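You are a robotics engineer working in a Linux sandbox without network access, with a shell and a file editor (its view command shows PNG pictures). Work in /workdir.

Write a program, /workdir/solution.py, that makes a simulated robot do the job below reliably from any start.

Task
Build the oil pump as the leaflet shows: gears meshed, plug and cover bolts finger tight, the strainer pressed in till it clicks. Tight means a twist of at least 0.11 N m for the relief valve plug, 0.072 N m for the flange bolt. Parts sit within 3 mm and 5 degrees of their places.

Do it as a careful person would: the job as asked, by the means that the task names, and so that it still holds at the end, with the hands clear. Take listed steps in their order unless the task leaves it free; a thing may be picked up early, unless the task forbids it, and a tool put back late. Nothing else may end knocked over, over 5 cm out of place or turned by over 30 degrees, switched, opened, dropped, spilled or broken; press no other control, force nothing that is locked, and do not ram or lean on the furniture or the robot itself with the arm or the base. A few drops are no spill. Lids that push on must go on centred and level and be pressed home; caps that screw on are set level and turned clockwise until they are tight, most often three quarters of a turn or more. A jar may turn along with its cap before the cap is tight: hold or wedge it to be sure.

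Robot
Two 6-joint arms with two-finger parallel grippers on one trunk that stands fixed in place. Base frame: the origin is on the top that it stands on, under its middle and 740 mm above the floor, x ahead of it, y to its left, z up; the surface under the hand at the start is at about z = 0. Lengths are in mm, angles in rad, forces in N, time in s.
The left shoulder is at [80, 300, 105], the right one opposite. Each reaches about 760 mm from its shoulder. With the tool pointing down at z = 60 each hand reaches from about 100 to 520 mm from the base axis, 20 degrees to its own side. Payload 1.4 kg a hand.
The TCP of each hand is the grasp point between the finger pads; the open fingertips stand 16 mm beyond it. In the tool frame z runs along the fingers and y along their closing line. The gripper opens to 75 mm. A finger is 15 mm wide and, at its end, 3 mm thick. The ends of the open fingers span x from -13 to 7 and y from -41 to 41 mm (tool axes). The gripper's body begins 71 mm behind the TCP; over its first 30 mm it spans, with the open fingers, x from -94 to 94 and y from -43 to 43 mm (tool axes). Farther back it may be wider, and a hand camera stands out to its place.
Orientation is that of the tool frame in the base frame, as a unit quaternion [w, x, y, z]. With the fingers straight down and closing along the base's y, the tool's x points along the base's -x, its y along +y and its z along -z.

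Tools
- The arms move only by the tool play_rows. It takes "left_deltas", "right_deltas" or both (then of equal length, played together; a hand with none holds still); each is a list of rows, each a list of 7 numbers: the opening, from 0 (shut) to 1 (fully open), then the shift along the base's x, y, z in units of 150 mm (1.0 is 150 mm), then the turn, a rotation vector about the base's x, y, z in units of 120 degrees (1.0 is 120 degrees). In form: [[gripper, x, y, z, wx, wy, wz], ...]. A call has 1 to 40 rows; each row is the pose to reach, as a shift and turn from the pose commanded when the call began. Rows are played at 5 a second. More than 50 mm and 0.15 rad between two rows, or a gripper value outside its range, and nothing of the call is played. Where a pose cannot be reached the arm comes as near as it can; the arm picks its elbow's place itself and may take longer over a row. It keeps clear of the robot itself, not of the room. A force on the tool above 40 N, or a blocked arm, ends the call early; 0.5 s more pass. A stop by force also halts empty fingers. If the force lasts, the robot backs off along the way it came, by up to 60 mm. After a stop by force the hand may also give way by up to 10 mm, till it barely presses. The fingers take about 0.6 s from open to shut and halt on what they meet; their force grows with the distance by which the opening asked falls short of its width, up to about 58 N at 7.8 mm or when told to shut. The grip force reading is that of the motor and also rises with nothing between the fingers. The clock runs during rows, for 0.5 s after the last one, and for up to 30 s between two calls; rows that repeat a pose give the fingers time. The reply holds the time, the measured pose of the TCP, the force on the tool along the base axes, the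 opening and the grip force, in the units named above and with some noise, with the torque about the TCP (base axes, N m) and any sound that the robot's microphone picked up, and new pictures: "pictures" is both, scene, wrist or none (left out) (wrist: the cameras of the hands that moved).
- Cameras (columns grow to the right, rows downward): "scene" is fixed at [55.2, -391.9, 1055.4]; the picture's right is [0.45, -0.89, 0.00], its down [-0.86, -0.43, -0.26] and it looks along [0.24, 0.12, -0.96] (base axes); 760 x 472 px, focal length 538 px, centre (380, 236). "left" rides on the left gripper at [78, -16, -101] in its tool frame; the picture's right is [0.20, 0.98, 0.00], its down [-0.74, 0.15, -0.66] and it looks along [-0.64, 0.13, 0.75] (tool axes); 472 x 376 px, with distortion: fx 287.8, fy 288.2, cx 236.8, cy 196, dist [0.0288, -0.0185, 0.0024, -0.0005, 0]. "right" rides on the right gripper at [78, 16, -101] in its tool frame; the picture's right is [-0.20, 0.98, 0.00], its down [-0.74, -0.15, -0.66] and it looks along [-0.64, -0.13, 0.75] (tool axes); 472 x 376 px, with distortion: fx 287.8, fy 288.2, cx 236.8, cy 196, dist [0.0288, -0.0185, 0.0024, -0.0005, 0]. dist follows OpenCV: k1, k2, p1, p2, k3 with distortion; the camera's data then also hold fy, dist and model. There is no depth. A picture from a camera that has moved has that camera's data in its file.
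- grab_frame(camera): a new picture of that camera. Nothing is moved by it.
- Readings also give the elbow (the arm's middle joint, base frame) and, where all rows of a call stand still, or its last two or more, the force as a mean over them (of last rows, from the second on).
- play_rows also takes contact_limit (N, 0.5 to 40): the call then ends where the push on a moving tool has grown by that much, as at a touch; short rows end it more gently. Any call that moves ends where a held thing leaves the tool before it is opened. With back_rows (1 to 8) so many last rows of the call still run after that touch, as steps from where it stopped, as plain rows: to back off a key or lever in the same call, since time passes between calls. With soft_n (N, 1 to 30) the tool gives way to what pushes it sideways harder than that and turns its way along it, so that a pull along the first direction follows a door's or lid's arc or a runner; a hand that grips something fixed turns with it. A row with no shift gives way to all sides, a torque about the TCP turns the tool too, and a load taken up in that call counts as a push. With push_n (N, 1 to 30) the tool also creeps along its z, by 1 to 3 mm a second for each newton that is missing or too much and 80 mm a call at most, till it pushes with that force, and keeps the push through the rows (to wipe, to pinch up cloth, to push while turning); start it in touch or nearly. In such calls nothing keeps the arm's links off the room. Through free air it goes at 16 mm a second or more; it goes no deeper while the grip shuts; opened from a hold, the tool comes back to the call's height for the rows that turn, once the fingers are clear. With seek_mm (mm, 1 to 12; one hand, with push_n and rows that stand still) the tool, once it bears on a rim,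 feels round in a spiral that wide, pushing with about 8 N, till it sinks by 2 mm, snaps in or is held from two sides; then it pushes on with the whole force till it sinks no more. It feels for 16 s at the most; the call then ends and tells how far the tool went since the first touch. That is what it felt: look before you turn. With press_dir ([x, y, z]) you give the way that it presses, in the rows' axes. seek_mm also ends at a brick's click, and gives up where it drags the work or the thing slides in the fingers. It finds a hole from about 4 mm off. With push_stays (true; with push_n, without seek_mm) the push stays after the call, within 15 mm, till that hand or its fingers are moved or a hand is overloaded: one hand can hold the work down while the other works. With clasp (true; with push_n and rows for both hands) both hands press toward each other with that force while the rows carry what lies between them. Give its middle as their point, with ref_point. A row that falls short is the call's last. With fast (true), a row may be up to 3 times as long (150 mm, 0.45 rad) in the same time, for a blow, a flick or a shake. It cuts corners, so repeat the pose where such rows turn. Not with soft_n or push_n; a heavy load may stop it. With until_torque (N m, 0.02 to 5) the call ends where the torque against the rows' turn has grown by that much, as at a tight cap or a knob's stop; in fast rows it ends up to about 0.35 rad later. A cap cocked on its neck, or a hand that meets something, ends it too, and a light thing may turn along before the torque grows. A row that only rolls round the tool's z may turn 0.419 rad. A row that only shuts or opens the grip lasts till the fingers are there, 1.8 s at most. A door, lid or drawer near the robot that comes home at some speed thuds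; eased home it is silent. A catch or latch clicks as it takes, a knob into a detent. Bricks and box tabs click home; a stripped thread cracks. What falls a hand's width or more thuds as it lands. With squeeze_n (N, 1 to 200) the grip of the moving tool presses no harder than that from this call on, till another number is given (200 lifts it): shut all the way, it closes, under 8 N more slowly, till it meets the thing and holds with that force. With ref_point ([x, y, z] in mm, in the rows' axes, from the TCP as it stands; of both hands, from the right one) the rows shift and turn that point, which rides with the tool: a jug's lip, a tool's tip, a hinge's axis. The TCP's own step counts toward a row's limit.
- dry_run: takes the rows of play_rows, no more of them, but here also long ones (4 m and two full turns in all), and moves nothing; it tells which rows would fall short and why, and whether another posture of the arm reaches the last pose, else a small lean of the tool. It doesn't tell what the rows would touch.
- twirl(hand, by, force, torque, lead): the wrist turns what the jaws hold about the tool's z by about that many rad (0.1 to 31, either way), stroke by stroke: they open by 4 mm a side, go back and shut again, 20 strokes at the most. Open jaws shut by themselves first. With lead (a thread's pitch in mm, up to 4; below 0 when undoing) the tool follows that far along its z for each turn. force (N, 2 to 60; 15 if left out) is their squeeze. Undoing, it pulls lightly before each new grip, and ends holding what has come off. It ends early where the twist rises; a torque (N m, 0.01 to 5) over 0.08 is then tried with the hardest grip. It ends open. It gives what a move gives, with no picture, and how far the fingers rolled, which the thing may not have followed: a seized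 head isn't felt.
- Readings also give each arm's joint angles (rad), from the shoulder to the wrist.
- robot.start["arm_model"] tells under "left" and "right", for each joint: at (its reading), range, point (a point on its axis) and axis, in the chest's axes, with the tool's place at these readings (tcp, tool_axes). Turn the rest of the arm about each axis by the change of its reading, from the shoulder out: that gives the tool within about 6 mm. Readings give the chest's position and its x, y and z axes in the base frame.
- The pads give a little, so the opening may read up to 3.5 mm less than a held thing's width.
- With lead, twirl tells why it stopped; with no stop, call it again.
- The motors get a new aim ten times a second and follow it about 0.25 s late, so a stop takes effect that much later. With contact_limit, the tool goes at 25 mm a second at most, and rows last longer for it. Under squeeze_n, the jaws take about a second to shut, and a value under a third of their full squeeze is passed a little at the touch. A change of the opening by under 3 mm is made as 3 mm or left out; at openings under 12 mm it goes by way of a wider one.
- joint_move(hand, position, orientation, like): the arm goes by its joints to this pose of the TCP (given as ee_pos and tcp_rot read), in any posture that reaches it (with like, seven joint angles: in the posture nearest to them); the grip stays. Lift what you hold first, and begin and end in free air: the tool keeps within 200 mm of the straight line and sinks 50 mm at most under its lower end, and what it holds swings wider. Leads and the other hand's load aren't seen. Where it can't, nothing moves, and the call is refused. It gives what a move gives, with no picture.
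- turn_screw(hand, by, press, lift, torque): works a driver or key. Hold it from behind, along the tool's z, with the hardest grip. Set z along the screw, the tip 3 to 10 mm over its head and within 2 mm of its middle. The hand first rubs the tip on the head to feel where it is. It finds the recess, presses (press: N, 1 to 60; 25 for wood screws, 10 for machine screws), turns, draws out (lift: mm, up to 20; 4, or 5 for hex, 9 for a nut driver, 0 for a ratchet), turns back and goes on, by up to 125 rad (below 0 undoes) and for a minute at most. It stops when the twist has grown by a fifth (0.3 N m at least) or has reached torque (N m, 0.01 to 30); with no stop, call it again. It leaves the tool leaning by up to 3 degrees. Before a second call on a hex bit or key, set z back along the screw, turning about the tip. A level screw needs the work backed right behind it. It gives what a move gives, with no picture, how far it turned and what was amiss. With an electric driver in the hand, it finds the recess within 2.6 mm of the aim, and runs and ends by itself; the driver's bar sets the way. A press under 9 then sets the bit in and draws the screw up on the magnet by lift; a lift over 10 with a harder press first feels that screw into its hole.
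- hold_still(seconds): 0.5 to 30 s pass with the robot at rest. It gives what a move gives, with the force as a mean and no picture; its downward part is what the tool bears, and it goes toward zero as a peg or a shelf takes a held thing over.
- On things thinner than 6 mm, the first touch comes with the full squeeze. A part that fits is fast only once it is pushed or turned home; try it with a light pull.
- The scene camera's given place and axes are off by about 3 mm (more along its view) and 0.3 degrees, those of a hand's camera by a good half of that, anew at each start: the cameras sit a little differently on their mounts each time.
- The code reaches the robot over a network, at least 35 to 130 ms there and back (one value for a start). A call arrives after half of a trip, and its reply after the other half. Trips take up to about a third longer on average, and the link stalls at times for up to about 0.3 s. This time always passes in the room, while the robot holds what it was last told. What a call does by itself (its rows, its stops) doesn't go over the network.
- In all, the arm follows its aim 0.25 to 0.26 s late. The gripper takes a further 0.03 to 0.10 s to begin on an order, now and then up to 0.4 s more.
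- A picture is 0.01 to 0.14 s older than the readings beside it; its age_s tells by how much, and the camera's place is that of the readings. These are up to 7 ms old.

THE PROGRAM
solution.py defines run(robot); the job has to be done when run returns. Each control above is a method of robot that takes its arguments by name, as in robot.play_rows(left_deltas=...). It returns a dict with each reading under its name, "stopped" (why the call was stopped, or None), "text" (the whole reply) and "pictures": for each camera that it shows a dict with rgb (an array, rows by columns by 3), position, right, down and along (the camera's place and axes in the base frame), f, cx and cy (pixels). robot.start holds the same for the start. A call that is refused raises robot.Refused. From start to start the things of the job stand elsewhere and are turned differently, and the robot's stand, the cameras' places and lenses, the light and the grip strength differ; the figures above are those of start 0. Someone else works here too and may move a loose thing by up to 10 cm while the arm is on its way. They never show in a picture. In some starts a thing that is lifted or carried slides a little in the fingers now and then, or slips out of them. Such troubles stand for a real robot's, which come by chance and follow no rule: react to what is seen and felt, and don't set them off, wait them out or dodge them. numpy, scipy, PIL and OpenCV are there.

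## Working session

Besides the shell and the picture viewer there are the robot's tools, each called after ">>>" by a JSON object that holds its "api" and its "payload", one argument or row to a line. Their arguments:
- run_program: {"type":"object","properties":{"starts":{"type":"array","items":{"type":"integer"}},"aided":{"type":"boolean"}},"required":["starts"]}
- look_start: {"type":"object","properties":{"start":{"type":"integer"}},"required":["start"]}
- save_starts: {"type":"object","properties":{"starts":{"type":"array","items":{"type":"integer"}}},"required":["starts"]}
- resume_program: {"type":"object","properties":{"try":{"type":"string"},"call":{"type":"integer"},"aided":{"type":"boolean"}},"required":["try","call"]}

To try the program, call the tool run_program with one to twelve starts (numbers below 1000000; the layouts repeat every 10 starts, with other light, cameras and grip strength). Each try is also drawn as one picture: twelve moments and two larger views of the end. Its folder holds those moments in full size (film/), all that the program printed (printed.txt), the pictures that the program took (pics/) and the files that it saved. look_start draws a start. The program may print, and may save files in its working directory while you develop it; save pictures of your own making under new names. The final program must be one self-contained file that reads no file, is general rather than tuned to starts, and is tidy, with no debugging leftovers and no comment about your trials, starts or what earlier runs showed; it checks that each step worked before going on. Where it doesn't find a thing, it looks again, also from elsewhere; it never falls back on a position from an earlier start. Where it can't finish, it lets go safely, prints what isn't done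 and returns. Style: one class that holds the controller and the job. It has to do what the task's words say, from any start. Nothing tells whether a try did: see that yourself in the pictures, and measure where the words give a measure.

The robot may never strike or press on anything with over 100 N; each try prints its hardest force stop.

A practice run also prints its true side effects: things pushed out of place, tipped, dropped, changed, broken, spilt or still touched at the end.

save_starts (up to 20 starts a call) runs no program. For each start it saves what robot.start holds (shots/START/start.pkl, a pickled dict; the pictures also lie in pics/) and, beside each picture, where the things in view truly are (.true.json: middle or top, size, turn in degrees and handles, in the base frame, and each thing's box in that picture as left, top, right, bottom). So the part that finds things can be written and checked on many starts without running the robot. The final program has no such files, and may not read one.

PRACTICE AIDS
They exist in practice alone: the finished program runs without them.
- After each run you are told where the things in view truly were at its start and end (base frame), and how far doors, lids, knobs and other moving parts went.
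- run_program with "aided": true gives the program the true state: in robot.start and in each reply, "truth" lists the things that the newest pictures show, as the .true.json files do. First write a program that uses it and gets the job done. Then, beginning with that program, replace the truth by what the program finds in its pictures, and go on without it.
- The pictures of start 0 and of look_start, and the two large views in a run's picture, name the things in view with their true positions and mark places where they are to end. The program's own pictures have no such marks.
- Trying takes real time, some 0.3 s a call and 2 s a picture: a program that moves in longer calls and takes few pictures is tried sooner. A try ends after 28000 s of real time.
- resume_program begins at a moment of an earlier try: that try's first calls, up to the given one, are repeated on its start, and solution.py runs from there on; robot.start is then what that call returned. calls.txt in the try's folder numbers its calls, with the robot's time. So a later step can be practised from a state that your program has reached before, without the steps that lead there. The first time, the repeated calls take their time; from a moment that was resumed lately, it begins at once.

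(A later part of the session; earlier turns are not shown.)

```bash
cd /workdir/dev; cat m0_head.py m1_shapes.py
```

```text
"""Builds the oil pump with the right arm, guided by its hand camera.

Every thing is described as a few upright prisms. Their edges are matched to the
pictures, which gives each thing's pose next to the fingers. Lengths are in mm.
"""
import itertools

import cv2
import numpy as np
from scipy.ndimage import map_coordinates
from scipy.optimize import least_squares
from scipy.spatial import ConvexHull
from scipy.spatial.transform import Rotation

inv = np.linalg.inv
norm = np.linalg.norm
rad = np.radians


# ---------------------------------------------------------------- poses

def pose(place=(0, 0, 0), turn=(0, 0, 0)):
    """4 x 4 pose(s) from places and rotation vectors."""
    place, turn = np.asarray(place, float), np.asarray(turn, float)
    out = np.zeros(np.broadcast_shapes(place.shape, turn.shape)[:-1] + (4, 4))
    out[..., :3, :3] = Rotation.from_rotvec(turn.reshape(-1, 3)).as_matrix().reshape(turn.shape + (3,))
    out[..., :3, 3] = place
    out[..., 3, 3] = 1
    return out


def frame(place, axes):
    """Pose from a place and three roughly orthogonal axes."""
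    left, _, right = np.linalg.svd(np.array(axes, float).T)
    out = pose(place)
    out[:3, :3] = left @ right
    return out


def flat(x, y, z=0.0, yaw=0.0):
    """Upright pose(s)."""
    x, y, z, yaw = np.broadcast_arrays(x, y, z, yaw)
    return pose(np.stack([x, y, z], -1), np.stack([0 * yaw, 0 * yaw, yaw], -1))


def twist(poses):
    """Places and rotation vectors of pose(s), as six numbers each."""
    turns = Rotation.from_matrix(poses[..., :3, :3].reshape(-1, 3, 3)).as_rotvec()
    return np.concatenate([poses[..., :3, 3], turns.reshape(poses.shape[:-2] + (3,))], -1)


def nudge(six):
    six = np.asarray(six, float)
    return pose(six[..., :3], six[..., 3:])


def carry(poses, points):
    """The points as the pose(s) place them."""
    return np.asarray(points, float) @ np.swapaxes(poses[..., :3, :3], -1, -2) + poses[..., None, :3, 3]


def yaw_of(where):
    return np.arctan2(where[1, 0], where[0, 0])


def tilt_of(where):
    return np.arccos(np.clip(where[2, 2], -1, 1))


def wrap(angle, period=2 * np.pi):
    return (angle + period / 2) % period - period / 2


def grid(*axes):
    return np.array(list(itertools.product(*axes)), float)


# ---------------------------------------------------------------- shapes

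# Colours as log(red / green), log(blue / green), the grey of the fingers being zero.
GREY, BENCH, WOOD = (0.0, 0.0), (0.16, -0.16), (0.18, -0.32)
BLUE, BRASS, RED = (-0.34, 0.27), (0.22, -0.85), (0.9, 0.0)


def disc(radius, x=0.0, y=0.0, corners=32, phase=0.0):
    angles = phase + np.arange(corners) * 2 * np.pi / corners
    return np.c_[x + radius * np.cos(angles), y + radius * np.sin(angles)]


def slab(x0, x1, y0, y1, corner=0.0):
    centres = [(x1 - corner, y1 - corner), (x0 + corner, y1 - corner),
               (x0 + corner, y0 + corner), (x1 - corner, y0 + corner)]
    steps = np.linspace(0, 1, 6) if corner else [0]
    return np.array([(x + corner * np.cos((k + s) * np.pi / 2), y + corner * np.sin((k + s) * np.pi / 2))
                     for k, (x, y) in enumerate(centres) for s in steps])


def hull(corners):
    """A convex solid that hides things and is kept clear of."""
    return {"corners": np.asarray(corners, float)}


def stroke(path, spacing, least=1):
    """A visible edge along a path, as points with their directions."""
    path = np.asarray(path, float)
    steps = np.diff(path, axis=0)
    lengths = norm(steps, axis=1)
    ends = np.r_[0, np.cumsum(lengths)]
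    count = max(least, int(round(ends[-1] / spacing)))
    at = (np.arange(count) + 0.5) * ends[-1] / count
    leg = np.searchsorted(ends, at) - 1
    along = steps[leg] / lengths[leg, None]
    return {"points": path[leg] + along * (at - ends[leg])[:, None], "along": along}


def level(outline, z):
    return np.c_[outline, np.full(len(outline), float(z))]


def rim(outline, z, spacing=2.0):
    return stroke(level(np.r_[outline, outline[:1]], z), spacing, 16)


def prism(outline, low, high):
    return hull(np.r_[level(outline, low), level(outline, high)])


def rod(radius, low, high, x=0.0, y=0.0, rims=(0, 1)):
    """A cylinder: its solid, its sides and those of its two rims that show."""
    return ([prism(disc(radius, x, y, 16), low, high), {"side": np.array([[x, y, low], [x, y, high]]), "radius": radius}]
            + [rim(disc(radius, x, y), (low, high)[k], 1.5) for k in rims])


def nut(flats, low, high):
    outline = disc(flats / np.sqrt(3), corners=6)
    return [prism(outline, low, high), rim(outline, high, 1.5), rim(outline, low, 1.5)]


def paint(colour, places, z):
    return {"spots": level(np.array(places, float), z), "colour": colour}


def moved(pieces, where):
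    """The pieces of a shape, put at a pose."""
    out = [dict(piece) for piece in pieces]
    for piece in out:
        for key in piece.keys() & {"corners", "points", "side", "spots"}:
            piece[key] = carry(where, piece[key])
        if "along" in piece:
            piece["along"] = piece["along"] @ where[:3, :3].T
    return out


def bulk(pieces):
    """Only the solids of a shape."""
    return [piece for piece in pieces if "corners" in piece]


def shape(pieces):
    """Gathers pieces into the arrays that matching and clearance work on."""
    def pile(rows, *size):
        return np.concatenate([np.zeros((0,) + size)] + list(rows))

    solids = [np.unique(ConvexHull(p["corners"]).equations.round(4), axis=0) for p in bulk(pieces)]
    painted = [p for p in pieces if "spots" in p]
    return {"points": pile((p["points"] for p in pieces if "points" in p), 3),
            "along": pile((p["along"] for p in pieces if "points" in p), 3),
            "sides": [(p["side"], p["radius"]) for p in pieces if "side" in p],
            "spots": pile((p["spots"] for p in painted), 3),
            "colours": pile((np.tile(p["colour"], (len(p["spots"]), 1)) for p in painted), 2),
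            "solids": [p["corners"] for p in bulk(pieces)], "faces": pile(solids, 4),
            "firsts": np.cumsum([0] + [len(faces) for faces in solids])[:-1]}


PITCH = 2 * np.pi / 8
TOOTH = [(10.9, 2.5), (14.0, 2.86), (16.2, 2.63), (18.0, 1.9), (20.1, 0.78)]


def gear(low, high):
    """Eight teeth, the first of them along x."""
    flank = np.array(TOOTH)
    tooth = np.r_[flank * [1, -1], flank[::-1]]
    teeth = [carry(flat(0, 0, 0, k * PITCH), level(tooth, 0))[:, :2] for k in range(8)]
    tips = [outline[4:6].mean(0) for outline in teeth]
    return ([prism(outline, low, high) for outline in teeth]
            + [prism(disc(11.1, corners=16), low, high), rim(np.concatenate(teeth), high, 1.6),
               rim(np.concatenate(teeth), low, 2.4), paint(GREY, disc(9, corners=8), high)]
            + [stroke([(*tip, low + 2), (*tip, high - 2)], 5) for tip in tips])


BOLT_HOLES = [(40, 28), (-40, -28), (40, -28), (-40, 28)]
DOWEL_HOLES = [(-18, 31), (18, 31)]
DRIVE_AXIS, IDLER_AXIS, TOWER, BOSS = (-16.17, 0), (16.17, 0), (82, 0), (0, -16)
FLOOR, DECK, LID, BOSS_TOP, BLOCK_TOP = 43.5, 70.0, 8.0, 26.0, 22.0
FLANGE = slab(-52, 52, -40, 40, 12.3)

# Each part has its origin in the middle of its underside.
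PARTS = {
    "spindle": rod(5.96, 0.5, 42.5) + [paint(GREY, disc(3, corners=3), 43)],
    "drive gear": rod(5.96, 0.5, 28, rims=(0,)) + gear(28.2, 53.6),
    "idler gear": gear(0.2, 25.8) + [rim(disc(6.3), 25.8, 1.5), paint(BENCH, disc(36, corners=8), 0)],
    "plunger": (rod(7.85, 0.5, 8.3) + rod(6, 8.3, 15.5, rims=()) + rod(7.85, 15.5, 21.6)
                + [paint(BRASS, disc(3, corners=6), 22)]),
    "spring": rod(6.85, 0.6, 25.3) + [paint(RED, disc(5, corners=6), 24)],
    "plug": rod(7.9, 0.4, 8, rims=(0,)) + nut(22.1, 8.3, 19.6) + [paint(GREY, disc(5, corners=3), 20)],
    "dowel": rod(5.05, 0.7, 19.3) + [paint(GREY, disc(1.5, corners=2), 20)],
    "cover": ([prism(FLANGE, 0, LID), rim(FLANGE, LID, 4), rim(FLANGE, 0.2, 6), rim(disc(8.1, *BOSS), BOSS_TOP - 1.2),
               paint(GREY, slab(-28, 28, -28, 14, 14)[::2], LID), paint(BENCH, slab(-68, 68, -56, 56, 40)[::2], 0)]
              + rod(13.9, LID, BOSS_TOP - 0.8, *BOSS)
              + [rim(disc(4.4, *at), LID) for at in BOLT_HOLES] + [rim(disc(5.2, *at), LID) for at in DOWEL_HOLES]),
    "bolt": (rod(3.9, 0.4, 16, rims=(0,)) + rod(8.25, 16.3, 18.4) + nut(13.1, 18.4, 25.5)
             + [paint(BRASS, disc(3, corners=4), 25)]),
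    "strainer": (rod(7.9, 0.5, 14, rims=(0,)) + rod(11.5, 14.3, 18) + rod(7.9, 18, 60, rims=()) + rod(28.5, 60.3, 69.4)
                 + [rim(disc(25.6), 70), paint(GREY, disc(18, corners=8), 70)]),
}

PLATE = slab(-94.1, 124.5, -64.5, 64.5)
BODY = ([prism(PLATE, 0, 5.9), rim(PLATE, 5.9, 6), prism(slab(-54, 54, -42, 42, 12), 6, FLOOR),
         prism(slab(-73, -50, -19, 19), 6, 46), prism(slab(50, 70, -15, 15), 6, 58),
         rim(disc(8.3, *TOWER), 69.6), paint(BLUE, slab(-84, 114, -55, 55, 10)[::2], 6),
         paint(GREY, disc(12, *TOWER, 4), DECK)]
        + [prism(slab(*wall), FLOOR, DECK) for wall in
           ((-44, 44, 20, 40), (-44, 44, -40, -20), (37, 52, -32, 32), (-52, -37, -32, 32))]
        + rod(15.85, 30, 69.6, *TOWER, rims=(1,)))
OPEN_DECK = ([rim(FLANGE, DECK, 4), paint(GREY, slab(-45, 45, -33, 33, 25)[::2], DECK)]
             + [stroke(level(disc(20.43, corners=40, phase=np.pi)[8:33] * [side, 1] + [side * 16.17, 0], DECK), 2.5)
                for side in (1, -1)]
             + [rim(disc(4.21, *at), DECK) for at in BOLT_HOLES] + [rim(disc(5.1, *at), DECK) for at in DOWEL_HOLES])

BLOCK_OUTLINE = slab(-85, 85, -58, 58, 4)
BLOCK = [prism(BLOCK_OUTLINE, 0, BLOCK_TOP), rim(BLOCK_OUTLINE, BLOCK_TOP, 4),
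         paint(WOOD, grid((-75, -25, 28, 75), (-49, 0, 49)), BLOCK_TOP)]
# What stands in each block: the part, its place and the radius of its hole.
STOCK = {
    "parts block": [("spindle", (5, 28, 8), 6.5), ("drive gear", (-50, 28, 6), 6.5), ("plunger", (55, 28, 14), 8.5),
                    ("spring", (55, -30, 12), 7.5), ("dowel", (-50, -30, 14), 5.5), ("dowel", (0, -30, 14), 5.5)],
    "bolt block": ([("plug", (-50, 25, 17), 8.5), ("strainer", (35, 22, 9), 8.5)]
                   + [("bolt", (x, -33, 12), 4.5) for x in (-60, -20, 20, 60)]),
}

SHEET = np.array([(-210, -96, 0), (210, -96, 0), (210, 56, 265), (-210, 56, 265)])
LEAFLET = [hull(np.r_[SHEET, [(-210, 96, 0), (210, 96, 0)]]), stroke(np.r_[SHEET, SHEET[:1]], 8),
           paint(BENCH, [(-230, -96), (230, -96)], 0)]

STANDS = {block: BLOCK + [rim(disc(radius, *place[:2]), BLOCK_TOP) for _, place, radius in STOCK[block]] for block in STOCK}
STANDS.update(pump=BODY, leaflet=LEAFLET)
MAST = shape([prism(disc(55, corners=12), 0, 60), prism(disc(35, corners=12), 60, 600)])

# One finger in tool axes, its pad at y = 0: for each z, its back edge and its thickness.
FINGER = np.array([(16, -2, 2.0), (12.5, -7.5, 2.7), (6, -13, 4.0), (0, -16, 5.3), (-8, -19, 6.7),
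                   (-34, -42, 17.0), (-52, -66, 25.0), (-72, -90, 25.0)])
FRONT = 6.8


def gripper(width):
    """The fingers at an opening, and the rails behind them."""
    pieces = [prism(slab(-94, 16, -48, 48), -100, -64), prism(slab(-20, 20, -width / 2 - 28, 36 - width / 2), -80, -58)]
    for side in (1, -1):
        cuts = [[(x, side * (width / 2 + y), z) for x in (FRONT, back) for y in (0, thick)] for z, back, thick in FINGER]
        corners = np.array(cuts)
        pieces += [hull(corners[:5].reshape(-1, 3)), hull(corners[4:].reshape(-1, 3)),
                   stroke(corners[:6, 1], 1.5), stroke(corners[:5, 2], 2), stroke(corners[0, :2], 1, 4)]
    return pieces



def hand_balls(width):
    """Centres and radii of balls that stand for the hand when its clearance is reckoned."""
    depths = np.r_[16, 13, 10, 6, 0:-73:-8]
    backs, thicks = (np.interp(-depths, -FINGER[:, 0], FINGER[:, k]) for k in (1, 2))
    fingers = [(x, side * (width / 2 + y), z, max(0, -z / 12)) for z, back, thick in zip(depths, backs, thicks)
               for x in np.linspace(back, FRONT, 4) for y in (0, thick) for side in (1, -1)]
    body = grid(np.linspace(-78, 0, 4), np.linspace(-36, 36, 4), [-84], [26])
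    camera = grid([25, 50, 78], [16], [-102], [26])
    return np.r_[fingers, body, camera]
```

```bash
cd /workdir/dev; cat m2_vision.py m3_arm.py
```

```text
# ---------------------------------------------------------------- matching shapes to pictures

def develop(picture, white=None):
    """A picture with its lens, its colours and a field of its edges' directions."""
    rgb = cv2.GaussianBlur(picture["rgb"].astype(np.float32), (0, 0), 0.7)
    logs = np.log(cv2.GaussianBlur(rgb, (0, 0), 0.7) + 1)
    colours = logs[..., [0, 2]] - logs[..., [1, 1]]
    if white is None:
        white = np.median(colours[225:265, 365:400], axis=(0, 1))
    return {"rgb": rgb, "colours": colours - white, "white": white, "field": edge_field(rgb),
            "focal": np.array([picture["f"], picture.get("fy", picture["f"])]),
            "centre": np.array([picture["cx"], picture["cy"]]), "dist": picture.get("dist", np.zeros(5))}


def contrast(step, around):
    """Size of a step in red, green and blue against the light around it, a change of hue counting more."""
    step = step / (around + 12)
    grey = step.mean(-1, keepdims=True)
    return grey + 2.2 * (step - grey)


def edge_field(rgb):
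    """Twice the direction of the edge normals as a vector, of length near 1 at clear edges."""
    gx, gy = (contrast(cv2.Sobel(rgb, cv2.CV_32F, a, 1 - a) / 8, rgb) for a in (1, 0))
    field = np.dstack([(gx * gx - gy * gy).sum(-1), 2 * (gx * gy).sum(-1)])
    return field / ((gx * gx + gy * gy).sum(-1, keepdims=True) + 0.06 ** 2)


def project(view, points):
    xy = points[..., :2] / np.maximum(points[..., 2:], 1.0)
    x, y = np.moveaxis(np.clip(xy, -1.3, 1.3), -1, 0)
    k1, k2, p1, p2 = view["dist"][:4]
    r2 = x * x + y * y
    radial = r2 * (k1 + k2 * r2)
    bent = np.stack([x * radial + 2 * p1 * x * y + p2 * (r2 + 2 * x * x),
                     y * radial + p1 * (r2 + 2 * y * y) + 2 * p2 * x * y], -1)
    return (xy + bent) * view["focal"] + view["centre"]


def in_picture(view, pixels, margin=3):
    size = np.array(view["rgb"].shape[1::-1])
    return ((pixels > margin) & (pixels < size - 1 - margin)).all(-1)


def read(image, pixels):
    """Interpolated values of a many-channel image."""
    at = [pixels[..., 1], pixels[..., 0]]
    return np.stack([map_coordinates(image[..., k], at, order=1, mode="nearest") for k in range(image.shape[2])], -1)


def hidden(points, model, where, grow):
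    """Which points (camera axes) lie behind the solids of a shape, these grown by a margin."""
    if not len(model["faces"]):
        return np.zeros(len(points), bool)
    back = inv(where)
    start = carry(back, points)
    normals, offsets = model["faces"][:, :3].T, model["faces"][:, 3] - grow
    height = start @ normals + offsets
    slope = (back[:3, 3] - start) @ normals + 1e-9
    crossing = -height / slope
    enter = np.maximum.reduceat(np.where(slope < 0, crossing, 0), model["firsts"], axis=1)
    leave = np.minimum.reduceat(np.where(slope > 0, crossing, 1), model["firsts"], axis=1)
    return (enter < leave).any(1)


def unhidden(view, screens):
    """A mask of the pixels that show none of the screens."""
    mask = np.ones(view["rgb"].shape[:2], np.float32)
    for model, where in screens:
        for corners in model["solids"]:
            placed = carry(where, corners)
            cv2.fillConvexPoly(mask, cv2.convexHull(project(view, placed).astype(np.int32)), float(placed[:, 2].max() < 0))
    return cv2.erode(mask, np.ones((5, 5)))


def showing(view, model, where, screens):
    """The edge points of a shape that the camera sees past the shape itself and past the screens."""
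    points, along = [model["points"]], [model["along"]]
    for (low, high), radius in model["sides"]:
        axis = (high - low) / norm(high - low)
        toward = inv(where)[:3, 3] - low
        toward -= axis * (toward @ axis)
        near = min(radius / norm(toward), 1.0)
        toward /= norm(toward)
        for side in (1, -1):
            out = radius * (near * toward + side * np.sqrt(1 - near ** 2) * np.cross(axis, toward))
            line = stroke([low + out, high + out], 1.5 if radius < 12 else 3, 2)
            points.append(line["points"])
            along.append(line["along"])
    points, along = np.concatenate(points), np.concatenate(along)
    placed = carry(where, points)
    keep = np.flatnonzero(in_picture(view, project(view, placed)) & (placed[:, 2] > 20))
    for screen, at, grow in [(model, where, -0.35)] + [(screen, at, 0.6) for screen, at in screens]:
        keep = keep[~hidden(placed[keep], screen, at, grow)]
    return points[keep], along[keep]


def edge_normals(view, where, points, along):
    pixels = project(view, carry(where, points))
    step = project(view, carry(where, points + 0.1 * along)) - pixels
    return pixels, step[..., ::-1] * [-1, 1] / (norm(step, axis=-1, keepdims=True) + 1e-9)


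def agreement(field, normals):
    nx, ny = normals[..., 0], normals[..., 1]
    return field[..., 0] * (nx * nx - ny * ny) + field[..., 1] * 2 * nx * ny


def likeness(colours, wanted):
    spread = 0.075 + 0.25 * norm(np.asarray(wanted) - BENCH, axis=-1)
    return np.exp(-0.5 * (norm(colours - wanted, axis=-1) / spread) ** 2)


def rate(view, model, where, poses, screens, blur=1.0):
    """How well a shape's edges agree with the picture at each of many poses near a given one."""
    points, along = showing(view, model, where, screens)
    if len(points) < 8:
        return np.zeros(len(poses))
    some = slice(None, None, 1 + len(points) // 260)
    field = cv2.GaussianBlur(view["field"], (0, 0), blur)
    scores = []
    for batch in np.array_split(poses, 1 + len(poses) // 500):
        pixels, normals = edge_normals(view, batch, points[some], along[some])
        scores.append((agreement(read(field, pixels), normals) * in_picture(view, pixels)).mean(1))
    return np.concatenate(scores)


def nearest_edges(view, pixels, normals, reach):
    """For each point, the distance along its normal to the likeliest edge, and that edge's weight."""
    steps = np.arange(-reach - 1, reach + 1.1, 0.5)
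    line = pixels[:, None] + steps[:, None] * normals[:, None]
    beside = 0.6 * normals[:, None, ::-1] * [-1, 1]
    profile = (read(view["rgb"], line + beside) + read(view["rgb"], line - beside)) / 2
    slope = profile[:, 2:] - profile[:, :-2]
    size = norm(contrast(slope, profile.mean(1, keepdims=True)), axis=-1)
    before, peak, after = size[:, :-2], size[:, 1:-1], size[:, 2:]
    steps = steps[2:-2]
    facing = np.clip(0.4 + agreement(read(view["field"], line[:, 2:-2]), normals[:, None]), 0, 1)
    weight = facing * peak ** 2 / (peak ** 2 + 0.07 ** 2) * ((peak >= before) & (peak > after))
    best = np.arange(len(pixels)), np.argmax(weight * peak ** 0.3 * np.exp(-1.2 * (steps / reach) ** 2), axis=1)
    finer = 0.25 * (before - after)[best] / np.minimum((before - 2 * peak + after)[best], -1e-9)
    return steps[best[1]] + np.clip(finer, -0.5, 0.5), weight[best]


def refine(view, model, where, screens, prior, spread, reaches=(4, 3, 2, 1.5, 1.5)):
    """Fits a shape's pose (camera axes) to the picture's edges.

    The pose is held to `prior` with the standard deviations `spread`, in the prior's own axes.
    Returns the pose, the share of the edge points that found an edge, and their number.
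    """
    six, spread = twist(inv(prior) @ where), np.asarray(spread, float)
    probes = np.r_[np.zeros((1, 6)), np.diag([1e-2] * 3 + [1e-4] * 3)]
    for reach in reaches:
        points, along = showing(view, model, prior @ nudge(six), screens)
        if len(points) < 8:
            return where, 0.0, 0
        pixels, normals = edge_normals(view, prior @ nudge(six + probes), points, along)
        slopes = ((pixels[1:] - pixels[0]) * normals[0]).sum(-1).T / probes[1:].sum(1)
        gaps, weights = nearest_edges(view, pixels[0], normals[0], reach)
        step = np.zeros(6)
        for _ in range(4):
            trust = weights / (1 + ((gaps - slopes @ step) / (0.3 * reach)) ** 2) / 0.6 ** 2
            step = np.linalg.solve(slopes.T * trust @ slopes + np.diag(spread ** -2),
                                   slopes.T * trust @ gaps - six / spread ** 2)
        six = six + step
    share = np.mean(np.minimum(2 * weights, 1) * (abs(gaps - slopes @ step) < 0.8))
    return prior @ nudge(six), share, len(points)


def sweep(views, model, centre, reach, cell, turns):
    """Seeks a shape standing on the bench anywhere within `reach` of `centre`.

    Each view brings its camera's pose and a mask of the pixels that count.
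    Returns the best few (score, pose), best first.
    """
    size = norm(np.r_[model["points"], model["spots"]][:, :2], axis=1).max()
    half, pad = int(reach / cell), int(size / cell) + 2
    axis = np.arange(-half - pad, half + pad + 1) * cell
    ground = np.stack(np.meshgrid(centre[0] + axis, centre[1] + axis), -1)
    levels, maps = {}, {}

    def seen_at(z):
        if z not in levels:
            field, colours, weight = 0.0, 0.0, 1e-3
            for view in views:
                points = carry(inv(view["camera"]), np.dstack([ground, np.full(ground.shape[:2], z)]))
                pixels = project(view, points).astype(np.float32)
                rgb, tint, free = (cv2.remap(view[key], pixels, None, cv2.INTER_LINEAR)
                                   for key in ("rgb", "colours", "free"))
                near = cv2.erode(free, np.ones((3, 3)))[..., None] * (300 / np.maximum(points[..., 2:], 100)) ** 2
                field, colours, weight = field + near * edge_field(rgb), colours + near * tint, weight + near
            levels[z] = cv2.GaussianBlur(field / weight, (0, 0), 0.8), colours / weight, weight[..., 0] > 0.01
        return levels[z]

    def response(z, kind):
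        if (z, kind) not in maps:
            field, colours, known = seen_at(z)
            if isinstance(kind, tuple):
                value = likeness(colours, kind) - 0.3
            else:
                value = agreement(field, np.array([-np.sin(kind * np.pi / 8), np.cos(kind * np.pi / 8)]))
            maps[z, kind] = (value * known).astype(np.float32)
        return maps[z, kind]

    lying = np.flatnonzero(abs(model["along"][:, 2]) < 0.1)
    lying = lying[~hidden(model["points"][lying] - [0, 0, 1e4], model, pose([0, 0, -1e4]), -0.35)]
    lying = lying[::1 + len(lying) // 170]
    places = np.r_[model["points"][lying], model["spots"]]
    weights = np.r_[np.full(len(lying), 1 / len(lying)), np.full(len(model["spots"]), 0.6 / len(model["spots"]))]
    heights = 4.0 * np.round(places[:, 2] / 4)
    best = np.full((2 * half + 1,) * 2, -1.0, np.float32)
    best_turn = np.zeros(best.shape)
    for turn in turns:
        cells = np.round(carry(flat(0, 0, 0, turn), places)[:, :2] / cell).astype(int) + pad
        ways = np.round((np.arctan2(*model["along"][lying, 1::-1].T) + turn) * 8 / np.pi).astype(int) % 8
        score = np.zeros_like(best)
        for (i, j), z, kind, weight in zip(cells, heights, list(ways) + list(map(tuple, model["colours"])), weights):
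            cv2.scaleAdd(response(z, kind)[j:j + len(best), i:i + len(best)], weight, score, score)
        best_turn[score > best] = turn
        best = np.maximum(best, score)
    found = []
    for _ in range(4):
        j, i = np.unravel_index(best.argmax(), best.shape)
        found.append((float(best[j, i]), flat(*ground[j + pad, i + pad], 0, best_turn[j, i])))
        cv2.circle(best, (int(i), int(j)), int(20 / cell), -1.0, -1)
    return found


def clearance(centres, radii, model):
    """Least distance of balls (..., n) from a shape's solids; below zero inside them."""
    heights = centres.astype(np.float32) @ model["faces"][:, :3].T.astype(np.float32) + model["faces"][:, 3].astype(np.float32)
    return (np.maximum.reduceat(heights, model["firsts"], axis=-1).min(-1) - radii).min(-1)

# ---------------------------------------------------------------- the arm

JOINTS = [0, 1, 3, 4, 5, 6]
LEVER = np.array([1, 1, 1, 200, 200, 200.0])


def chain_of(start, hand):
    model, chest = start["arm_model"][hand], np.array(start["chest position"])
    axes = np.array(model["axis"])[JOINTS]
    low, high = np.array(model["range"])[JOINTS].T
    return {"at": np.array(model["at"])[JOINTS], "low": low + 0.03, "high": high - 0.03,
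            "points": np.array(model["point"])[JOINTS] + chest, "axes": axes / norm(axes, axis=1)[:, None],
            "tool": frame(model["tcp"] + chest, model["tool_axes"])}


def forward(chain, angles):
    """The tool's pose(s) at joint angles, their Jacobians and the joints' places."""
    angles = np.asarray(angles, float)
    link, points, axes = pose(np.zeros(angles.shape[:-1] + (3,))), [], []
    for k, (point, axis) in enumerate(zip(chain["points"], chain["axes"])):
        points.append(link[..., :3, :3] @ point + link[..., :3, 3])
        axes.append(link[..., :3, :3] @ axis)
        link = link @ pose(point, axis * (angles[..., k, None] - chain["at"][k])) @ pose(-point)
    tool, points, axes = link @ chain["tool"], np.stack(points, -2), np.stack(axes, -2)
    columns = np.concatenate([np.cross(axes, tool[..., None, :3, 3] - points), axes], -1)
    return tool, np.swapaxes(columns, -1, -2), points


def difference(goal, now):
    """Shift and turn, in base axes, from pose(s) to pose(s)."""
    return np.concatenate([goal[..., :3, 3] - now[..., :3, 3], twist(goal @ inv(now))[..., 3:]], -1)


def inverse(chain, goals, seed, offsets=0.0):
    """Joint readings that bring the tool to the goal(s), and by how much they miss."""
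    angles = np.broadcast_to(seed, goals.shape[:-2] + (6,))
    for _ in range(40):
        tool, jacobian, _ = forward(chain, angles + offsets)
        error, jacobian = difference(goals, tool) * LEVER, jacobian * LEVER[:, None]
        if abs(error).max() < 0.01:
            break
        turned = np.swapaxes(jacobian, -1, -2)
        step = np.linalg.solve(turned @ jacobian + 30 * np.eye(6), turned @ error[..., None])[..., 0]
        step /= np.maximum(1, abs(step).max(-1, keepdims=True) / 0.4)
        angles = np.clip(angles + step, chain["low"], chain["high"])
    return angles, norm(error, axis=-1)


def heading(yaw, lean=0.0):
    """Tool orientation(s): fingers down, the camera behind them as seen along `yaw`, leaning out that way."""
    yaw, lean = np.broadcast_arrays(yaw, lean)
    return flat(0, 0, 0, yaw) @ pose(turn=np.stack([0 * lean, np.pi - lean, 0 * lean], -1))
```

```bash
cd /workdir/dev; cat m4_job.py
```

```text
# ---------------------------------------------------------------- the job

ROW_UNITS = np.array([150, 150, 150] + [rad(120)] * 3)
ROCKING = np.array([-0.016, -0.024, -0.008])
CONVINCING = 0.5
# How far a thing may be from where it is thought: before calibration, standing on the bench, just after a look.
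UNSURE, ON_BENCH, STEADY = [30, 30, 15, 0.06, 0.06, 0.2], [15, 15, 3, 0.013, 0.013, 0.3], [1.5, 1.5, 0.8, 0.005, 0.005, 0.02]
HELD = [1.0, 0.6, 0.25, 0.008, 0.02, 0.05]
# For each part: its width in the fingers, how high the fingertips come on it, and the turn that leaves it the same.
GRIPS = {"spindle": (12, 29, 0), "drive gear": (40.2, 42, PITCH), "idler gear": (40.2, 15, PITCH),
         "plunger": (15.7, 13, 0), "spring": (13.7, 15, 0), "plug": (22, 9.5, np.pi / 3), "dowel": (10, 11, 0),
         "cover": (28, 10, 2 * np.pi), "bolt": (13, 19.2, np.pi / 3), "strainer": (57, 58, 0)}


def grip_axis(kind):
    return np.array([*(BOSS if kind == "cover" else (0, 0)), GRIPS[kind][1]])


def grip_on(kind, turn, lean):
    """Tool pose(s) that hold a part, in the part's axes."""
    reach = 2.5 + 3 * np.sin(lean)
    return (pose(grip_axis(kind) + np.multiply.outer((FRONT - reach) * np.sin(lean), [0, 0, 1])) @ heading(turn, lean)
            @ pose(np.multiply.outer(reach, [-1, 0, 0]) - [0, 0, 16]))


class PumpBuilder:
    """Moves the right arm, keeps track of every thing and works through the leaflet."""

    def __init__(self, robot):
        self.robot, self.state = robot, robot.start
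        self.chain = chain_of(robot.start, "right")
        self.hub = self.chain["points"][0, :2]
        picture = robot.start["pictures"]["right"]
        self.mount = inv(self.reading()) @ frame(picture["position"], [picture[k] for k in ("right", "down", "along")])
        self.offsets, self.bench, self.white, self.view = np.zeros(6), 0.0, None, None
        self.aim, self.opening = self.angles(), 1.0
        self.stands = {"hand": self.reading()}
        self.parts = [{"kind": kind, "on": block, "at": pose(place)} for block in STOCK for kind, place, _ in STOCK[block]]
        self.parts += [{"kind": kind, "on": kind, "at": pose()} for kind in ("idler gear", "cover")]

    # ------------------------------------------------------------ moving

    def reading(self):
        return pose(self.state["right_ee_pos"], Rotation.from_quat(np.roll(self.state["right_tcp_rot"], -1)).as_rotvec())

    def angles(self):
        return inverse(self.chain, self.reading(), np.array(self.state["right_joint angles"])[JOINTS])[0]

    def tool_at(self, angles):
        """Where the tool truly is at these joint readings."""
        return forward(self.chain, angles + self.offsets)[0]

    def solve(self, goals):
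        """Joint readings for true tool pose(s), and by how much they miss."""
        seed = np.tile(self.chain["at"] * [0, 1, 1, 1, 1, 0], goals.shape[:-2] + (1,))
        seed[..., 0] = self.bearing(goals)
        return inverse(self.chain, goals, seed, self.offsets)

    def bearing(self, where):
        return np.arctan2(where[..., 1, 3] - self.hub[1], where[..., 0, 3] - self.hub[0])

    def play(self, path, opening=None, look=False, **limits):
        """Runs through joint readings, five a second. Tells whether nothing stopped it."""
        self.opening = self.opening if opening is None else float(np.clip(opening, 0, 1))
        for first in range(0, len(path), 40):
            some = path[first:first + 40]
            steps = difference(forward(self.chain, some)[0], forward(self.chain, self.aim)[0]) / ROW_UNITS
            pictures = "wrist" if look and first + 40 >= len(path) else "none"
            self.state = self.robot.play_rows(right_deltas=[[self.opening] + row for row in steps.tolist()],
                                              pictures=pictures, **limits)
            self.aim = self.angles() if self.state["stopped"] else some[-1]
            if self.state["stopped"]:
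                break
        if look:
            self.take_in((self.state["pictures"] or self.robot.grab_frame(camera="right")["pictures"])["right"])
        return not self.state["stopped"]

    def ramp(self, start, end):
        """A smooth way between two sets of joint readings."""
        tools = forward(self.chain, np.linspace(start, end, 9))[0]
        steps = difference(tools[1:], tools[:-1])
        rows = 1 + int(8 * np.pi / 2 * max(norm(steps[:, :3], axis=1).max() / 44, norm(steps[:, 3:], axis=1).max() / 0.13,
                                           abs(end - start).max() / 8 / 0.16))
        return start + np.outer(1 - np.cos(np.linspace(0, np.pi, rows + 1)[1:]), end - start) / 2

    def room(self, angles, width, but=None):
        """How far the hand, its load and the forearm stay from everything at these joint readings."""
        tools, _, joints = forward(self.chain, angles + self.offsets)
        balls = np.concatenate([hand_balls(width)] + [np.c_[piece["corners"][::2], np.zeros(len(piece["corners"][::2]))]
                                                      for piece in bulk(self.pieces("hand"))])
        forearm = [joints[:, 2] + share * (joints[:, 3] - joints[:, 2]) for share in (0.5, 0.75, 1.0)]
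        centres = np.concatenate([carry(tools, balls[:, :3]), np.stack(forearm, 1), joints[:, 4:]], 1)
        radii = np.r_[balls[:, 3], [55] * 5]
        gaps = [(centres[..., 2] - radii).min(1) - self.bench, clearance(centres, radii, MAST)]
        for stand, where in self.stands.items():
            if stand != "hand" and self.pieces(stand, but):
                gaps.append(clearance(carry(inv(where), centres), radii, shape(bulk(self.pieces(stand, but)))))
        return np.min(gaps, axis=0)

    def strain(self, goals, width, but=None, above=15):
        """How awkward each tool pose is, together with the pose some way above it; 100 or more rules it out."""
        total = 0
        for poses in (goals, pose([0, 0, above]) @ goals):
            angles, miss = self.solve(poses)
            margin = np.minimum(angles - self.chain["low"], self.chain["high"] - angles).min(1)
            total = (total + 100 * (miss > 0.3) + 150 * np.maximum(0.1 - margin, 0) + 1.5 * abs(angles[:, 5])
                     + 8 * np.maximum(0.6 - angles[:, 2], 0) + 200 * np.maximum(-self.room(angles, width, but) - 1.5, 0) ** 0.5)
        return total

    def travel(self, goal, **options):
        """Moves to a tool pose over whatever is in the way."""
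        def lifted(angles, height):
            tool = self.tool_at(angles)
            return self.solve(pose([0, 0, max(height - tool[2, 3], 0)]) @ tool)[0]

        end, width, best = self.solve(goal)[0], 75 * max(self.opening, options.get("opening", 0)), -np.inf
        for height in (None, 80, 110, 140, 175, 210):
            stops = [self.aim] + ([lifted(self.aim, height), lifted(end, height)] if height else []) + [end]
            way = np.concatenate([self.ramp(a, b) for a, b in zip(stops, stops[1:])])
            fine = np.r_[[self.aim], (np.r_[[self.aim], way[:-1]] + way) / 2, way]
            gaps, places = self.room(fine, width), self.tool_at(fine)[:, :3, 3]
            needed = np.min([gaps[k] - 2 + 0.25 * norm(places - places[k], axis=1) for k in (0, -1)], axis=0)
            spare = (gaps - np.minimum(needed, 25)).min()
            if spare > best:
                best, path = spare, way
            if best >= 0:
                break
        return self.play(path, **options)

    def line(self, goal, step):
        """Tool poses on the straight way to a goal."""
        start = self.tool_at(self.aim)
        change = difference(goal, start)
        shares = np.linspace(0, 1, 2 + int(norm(change * LEVER) / step))[1:, None]
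        return pose(start[:3, 3] + shares * change[:3], shares * change[3:]) @ pose(-start[:3, 3]) @ start

    def steer(self, goals, pivot, rocking, **options):
        """Follows tool poses while rocking about a point on the tool, which keeps the joints from sticking."""
        sizes = np.broadcast_to(rocking, len(goals)) * (-1) ** np.arange(len(goals))
        turns = np.outer(sizes, carry(flat(0, 0, 0, self.bearing(goals[0])), [ROCKING])[0])
        points = carry(goals, [pivot])[:, 0]
        return self.play(inverse(self.chain, pose(points, turns) @ pose(-points) @ goals, self.aim, self.offsets)[0], **options)

    def settle(self, goal, pivot=(0, 0, 16), step=8, **options):
        """Goes straight to a pose in free air and comes to rest exactly there."""
        line = self.line(goal, step)
        goals = np.r_[line, [goal] * 9]
        if self.steer(goals, pivot, np.r_[np.full(len(line), 0.7), np.linspace(1.5, 0, 9)], **options):
            behind = self.angles() - self.aim
            self.aim = self.aim + behind * (0.9 if norm(difference(self.tool(), goal)[:3]) > 1.5 else 0.4)
        return not self.state["stopped"]

    def tool(self):
        return self.tool_at(self.angles())

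    def take_in(self, picture):
        self.view = develop(picture, self.white)
        self.white = self.view["white"]
        self.view.update(angles=self.angles(), width=self.state["right_gripper_width"])

    def park_left(self):
        """Draws the idle hand back beside its own base."""
        base = chain_of(self.robot.start, "left")["points"][0]
        shift = (base + [150, 90, 0] - self.state["left_ee_pos"]) * [1, 1, 0]
        rows = [[1.0, *(shift * share / 150).tolist(), 0.0, 0.0, 0.0] for share in np.linspace(0, 1, 13)[1:]]
        self.state = self.robot.play_rows(left_deltas=rows, pictures="none")

    # ------------------------------------------------------------ seeing

    def pieces(self, stand, but=None):
        """A stand with the parts that it carries."""
        parts = [part for part in self.parts if part["on"] == stand and part is not but]
        own = list(STANDS.get(stand, []))
        if stand == "pump" and not any(part["kind"] == "cover" for part in parts):
            own += OPEN_DECK
        return own + [piece for part in parts for piece in moved(PARTS[part["kind"]], part["at"])]

    def camera(self, view):
        return self.tool_at(view["angles"]) @ self.mount

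    def screens(self, view, but=None):
        """What may hide things in a view: the gripper and the known stands."""
        screens, back = [(shape(bulk(gripper(view["width"]))), inv(self.mount))], inv(self.camera(view))
        for stand, where in self.stands.items():
            if stand != but and self.pieces(stand):
                screens.append((shape(bulk(self.pieces(stand))), inv(self.mount) if stand == "hand" else back @ where))
        return screens

    def match(self, view, stand, guess, slack, spread):
        """The pose of a stand in one view, sought `slack` mm around a guess, and how well it shows."""
        model, screens, camera = shape(self.pieces(stand)), self.screens(view, stand), self.camera(view)
        prior = start = inv(camera) @ guess
        size = norm(model["points"][:, :2], axis=1).max()
        while slack > 1:
            steps, pixels = np.linspace(-slack, slack, 9), slack / 4 * view["focal"][0] / norm(prior[:3, 3])
            poses = start @ flat(*grid(steps, steps, steps[1::3] / 2, steps[1:-1] / size).T)
            start = poses[rate(view, model, start, poses, screens, max(0.6 * pixels, 0.8)).argmax()]
            slack /= 4
        fit, share, count = refine(view, model, start, screens, prior, spread)
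        return camera @ fit, share * min(1, count / 60)

    def upright(self, where):
        return flat(*where[:2, 3], self.bench, yaw_of(where))

    def find(self, stand, views, centre, reach, spread=ON_BENCH):
        """Seeks a stand anywhere in some views. Tells whether it is now known."""
        self.stands.pop(stand, None)
        for view in views:
            view["camera"] = pose([0, 0, -self.bench]) @ self.camera(view)
            view["free"] = unhidden(view, self.screens(view))
        model = shape(self.pieces(stand))
        size = norm(model["points"][:, :2], axis=1).max()
        cell = 1.5 if size < 30 else 2.5
        turns = np.arange(0, PITCH if stand == "idler gear" else 2 * np.pi, max(1.3 * cell / size, 0.04))
        best = 0.0
        for _, guess in sweep(views, model, centre, reach, cell, turns):
            guess = self.upright(guess)
            seen = [len(showing(v, model, inv(self.camera(v)) @ guess, self.screens(v))[0])
                    / norm((inv(self.camera(v)) @ guess)[:3, 3]) for v in views]
            where, share = self.match(views[np.argmax(seen)], stand, guess, 6, spread)
            if share > best:
                best, found = share, where
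        if best > CONVINCING:
            self.stands[stand] = found
        return best > CONVINCING

    def fit_mount(self, views):
        """Finds the camera's true place from the outline of the open fingers."""
        model, given, places = shape(gripper(views[0]["width"])), inv(self.mount), []
        poses = given @ pose(grid(*[np.arange(-9, 9.1, 1.5)] * 3))
        start = poses[sum(rate(view, model, given, poses, []) for view in views[:3]).argmax()]
        for view in views:
            places.append(inv(refine(view, model, start, [], given, [5, 5, 5, 1e-5, 1e-5, 1e-5])[0])[:3, 3])
        self.mount[:3, 3] = np.median(places, axis=0)

    def fit_joints(self, sightings):
        """Finds the joints' offsets from (joint readings, pose of the pump in the camera)."""
        angles, seen = map(np.array, zip(*sightings))

        def misses(x):
            pumps = forward(self.chain, angles + np.r_[0, x[:5]])[0] @ self.mount @ seen @ pose([0, 0, DECK])
            return np.r_[(difference(pumps, flat(*x[5:]) @ pose([0, 0, DECK])) * LEVER).ravel(), x[:5] / 0.04, x[7] / 8]

        pump = self.stands["pump"]
        x = least_squares(misses, np.r_[self.offsets[1:], pump[:3, 3], yaw_of(pump)], loss="soft_l1", x_scale="jac").x
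        self.offsets, self.bench, self.stands["pump"] = np.r_[0, x[:5]], x[7], flat(*x[5:])
        return misses(x)

    def see(self, stand, slack=0):
        """Brings a stand's pose up to date from the newest picture. Tells whether it shows there."""
        guess, spread = (self.upright(self.stands[stand]), ON_BENCH) if slack else (self.stands[stand], STEADY)
        where, share = self.match(self.view, stand, guess, slack or 1.5, spread)
        if share > CONVINCING:
            self.stands[stand] = where
        self.note("see", stand, share, difference(where, guess))
        return share > CONVINCING

    def see_part(self, part, spread, slack=0.0, turns=(0,)):
        """Fits one part's pose on its stand, about the point where it is gripped. Tells how well it shows."""
        view, stand, middle = self.view, part["on"], pose(grip_axis(part["kind"]))
        base = inv(self.mount) if stand == "hand" else inv(self.camera(view)) @ self.stands[stand]
        others = bulk(self.pieces(stand, part))
        screens = self.screens(view, stand) + ([(shape(others), base)] if others else [])
        model, prior = shape(moved(PARTS[part["kind"]], inv(middle))), base @ part["at"] @ middle
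        steps = np.linspace(-slack, slack, 1 + 2 * int(np.ceil(slack / 0.7)))
        poses = prior @ flat(*grid(steps, steps, [0], turns).T)
        fit, share, count = refine(view, model, poses[rate(view, model, prior, poses, screens).argmax()], screens, prior,
                                   spread, (3, 2, 1.5, 1.5))
        self.note("part", part["kind"], share, twist(inv(prior) @ fit))
        part["at"] = inv(base) @ fit @ inv(middle)
        return share * min(1, count / 20)

    def note(self, *what):
        pass

    # ------------------------------------------------------------ getting to know the bench

    def look_around(self, radius, height, lean, bearings):
        views = []
        for bearing in rad(bearings):
            place = self.hub + radius * np.array([np.cos(bearing), np.sin(bearing)])
            self.play(self.ramp(self.aim, self.solve(pose([*place, height]) @ heading(bearing, rad(lean)))[0]), look=True)
            views.append(self.view)
        return views

    def survey(self):
        views = self.look_around(240, 190, 14, (-14, 14, 42))
        self.fit_mount(views)
        for view in views[::-1]:
            if self.find("pump", [view], (350, -200), 330, UNSURE):
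                break
        pump, sightings = self.stands["pump"], []
        for roll, lean in ((0, 25), (50, 25), (70, 0), (0, 5), (-70, 0), (-50, 25)):
            yaw = self.bearing(pump) + rad(roll)
            self.travel(pose([*pump[:2, 3], 130]) @ flat(0, 0, 0, yaw) @ pose([25, 0, 0]) @ heading(0, rad(lean)), look=True)
            where, share = self.match(self.view, "pump", self.stands["pump"], 24, UNSURE)
            if share > 0.7:
                sightings.append((self.view["angles"], inv(self.camera(self.view)) @ where))
                self.fit_joints(sightings)
        self.note("calibrated", np.degrees(self.offsets), self.bench, self.mount[:3, 3])
        views += self.look_around(310, 190, 20, (-20, 10, 40, 62)) + self.look_around(150, 160, 0, (60, 30))
        for stand in ("bolt block", "parts block", "leaflet", "cover", "idler gear"):
            self.note("found", stand, self.find(stand, views, (380, -180), 400), self.stands.get(stand, pose())[:3, 3])

    # ------------------------------------------------------------ taking a part

    def where(self, part):
        return (self.tool() if part["on"] == "hand" else self.stands[part["on"]]) @ part["at"]

    def plan_grip(self, part, seat):
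        """The turn and lean of the hand that suit both the part's place and its seat on the pump."""
        kind = part["kind"]
        width, _, period = GRIPS[kind]
        source, target = self.where(part), self.stands["pump"] @ seat
        step = period if 0 < period < 2 else rad(15)
        turns, leans = grid(np.arange(0, 2 * np.pi - 0.01, step), rad([0, 7, 14, 20, 25, 30, 35, 40])).T
        near = abs(wrap(turns + yaw_of(source) - self.bearing(source))) < rad(100)
        turns, leans = turns[near], leans[near]
        there = turns if period > 2 else np.full(len(turns), self.bearing(target) - yaw_of(target))
        cost = (14 * leans + self.strain(source @ grip_on(kind, turns, leans), min(width + 12, 75), part, 25)
                + self.strain(target @ grip_on(kind, there, leans), width, part, 12))
        self.note("grip", kind, np.degrees([turns[cost.argmin()], leans[cost.argmin()]]), cost.min())
        return turns[cost.argmin()], leans[cost.argmin()]

    def take(self, part, seat):
        kind, stand = part["kind"], part["on"]
        width, height, period = GRIPS[kind]
        opening = min(width + 12, 75) / 75
        for again in range(2):
            turn, lean = self.plan_grip(part, seat)
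            grip = grip_on(kind, turn, lean)
            if again == 0:
                self.travel(pose([0, 0, 45]) @ self.where(part) @ grip, opening=1.0, look=True)
                self.see(stand, 12)
                if stand != kind and period:
                    self.see_part(part, [0.3, 0.3, 0.2, 0.003, 0.003, 1], turns=np.linspace(-period / 2, period / 2, 13))
        self.settle(pose([0, 0, 14]) @ self.where(part) @ grip, step=14, opening=opening, look=True)
        self.see(stand)
        self.settle(self.where(part) @ grip, step=5)
        self.play(self.aim[None], opening=0.0, look=True)
        self.see(stand)
        self.note("shut", self.state["right_gripper_width"], self.state["right_finger_force"], twist(inv(self.where(part) @ grip) @ self.tool()))
        sunk = BLOCK_TOP - part["at"][2, 3] if stand != kind else 0
        part.update(at=inv(self.tool()) @ self.where(part) @ flat(0, 0, 0, turn if period < 2 else 0), on="hand")
        self.see_part(part, HELD, 1.4)
        self.steer(self.line(pose([0, 0, sunk + 6]) @ self.tool_at(self.aim), 3), part["at"][:3, 3], 0.7)
        self.steer(self.line(pose([0, 0, 20]) @ self.tool_at(self.aim), 8), part["at"][:3, 3], 0, look=True)
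        self.see_part(part, HELD, 1.4)
```

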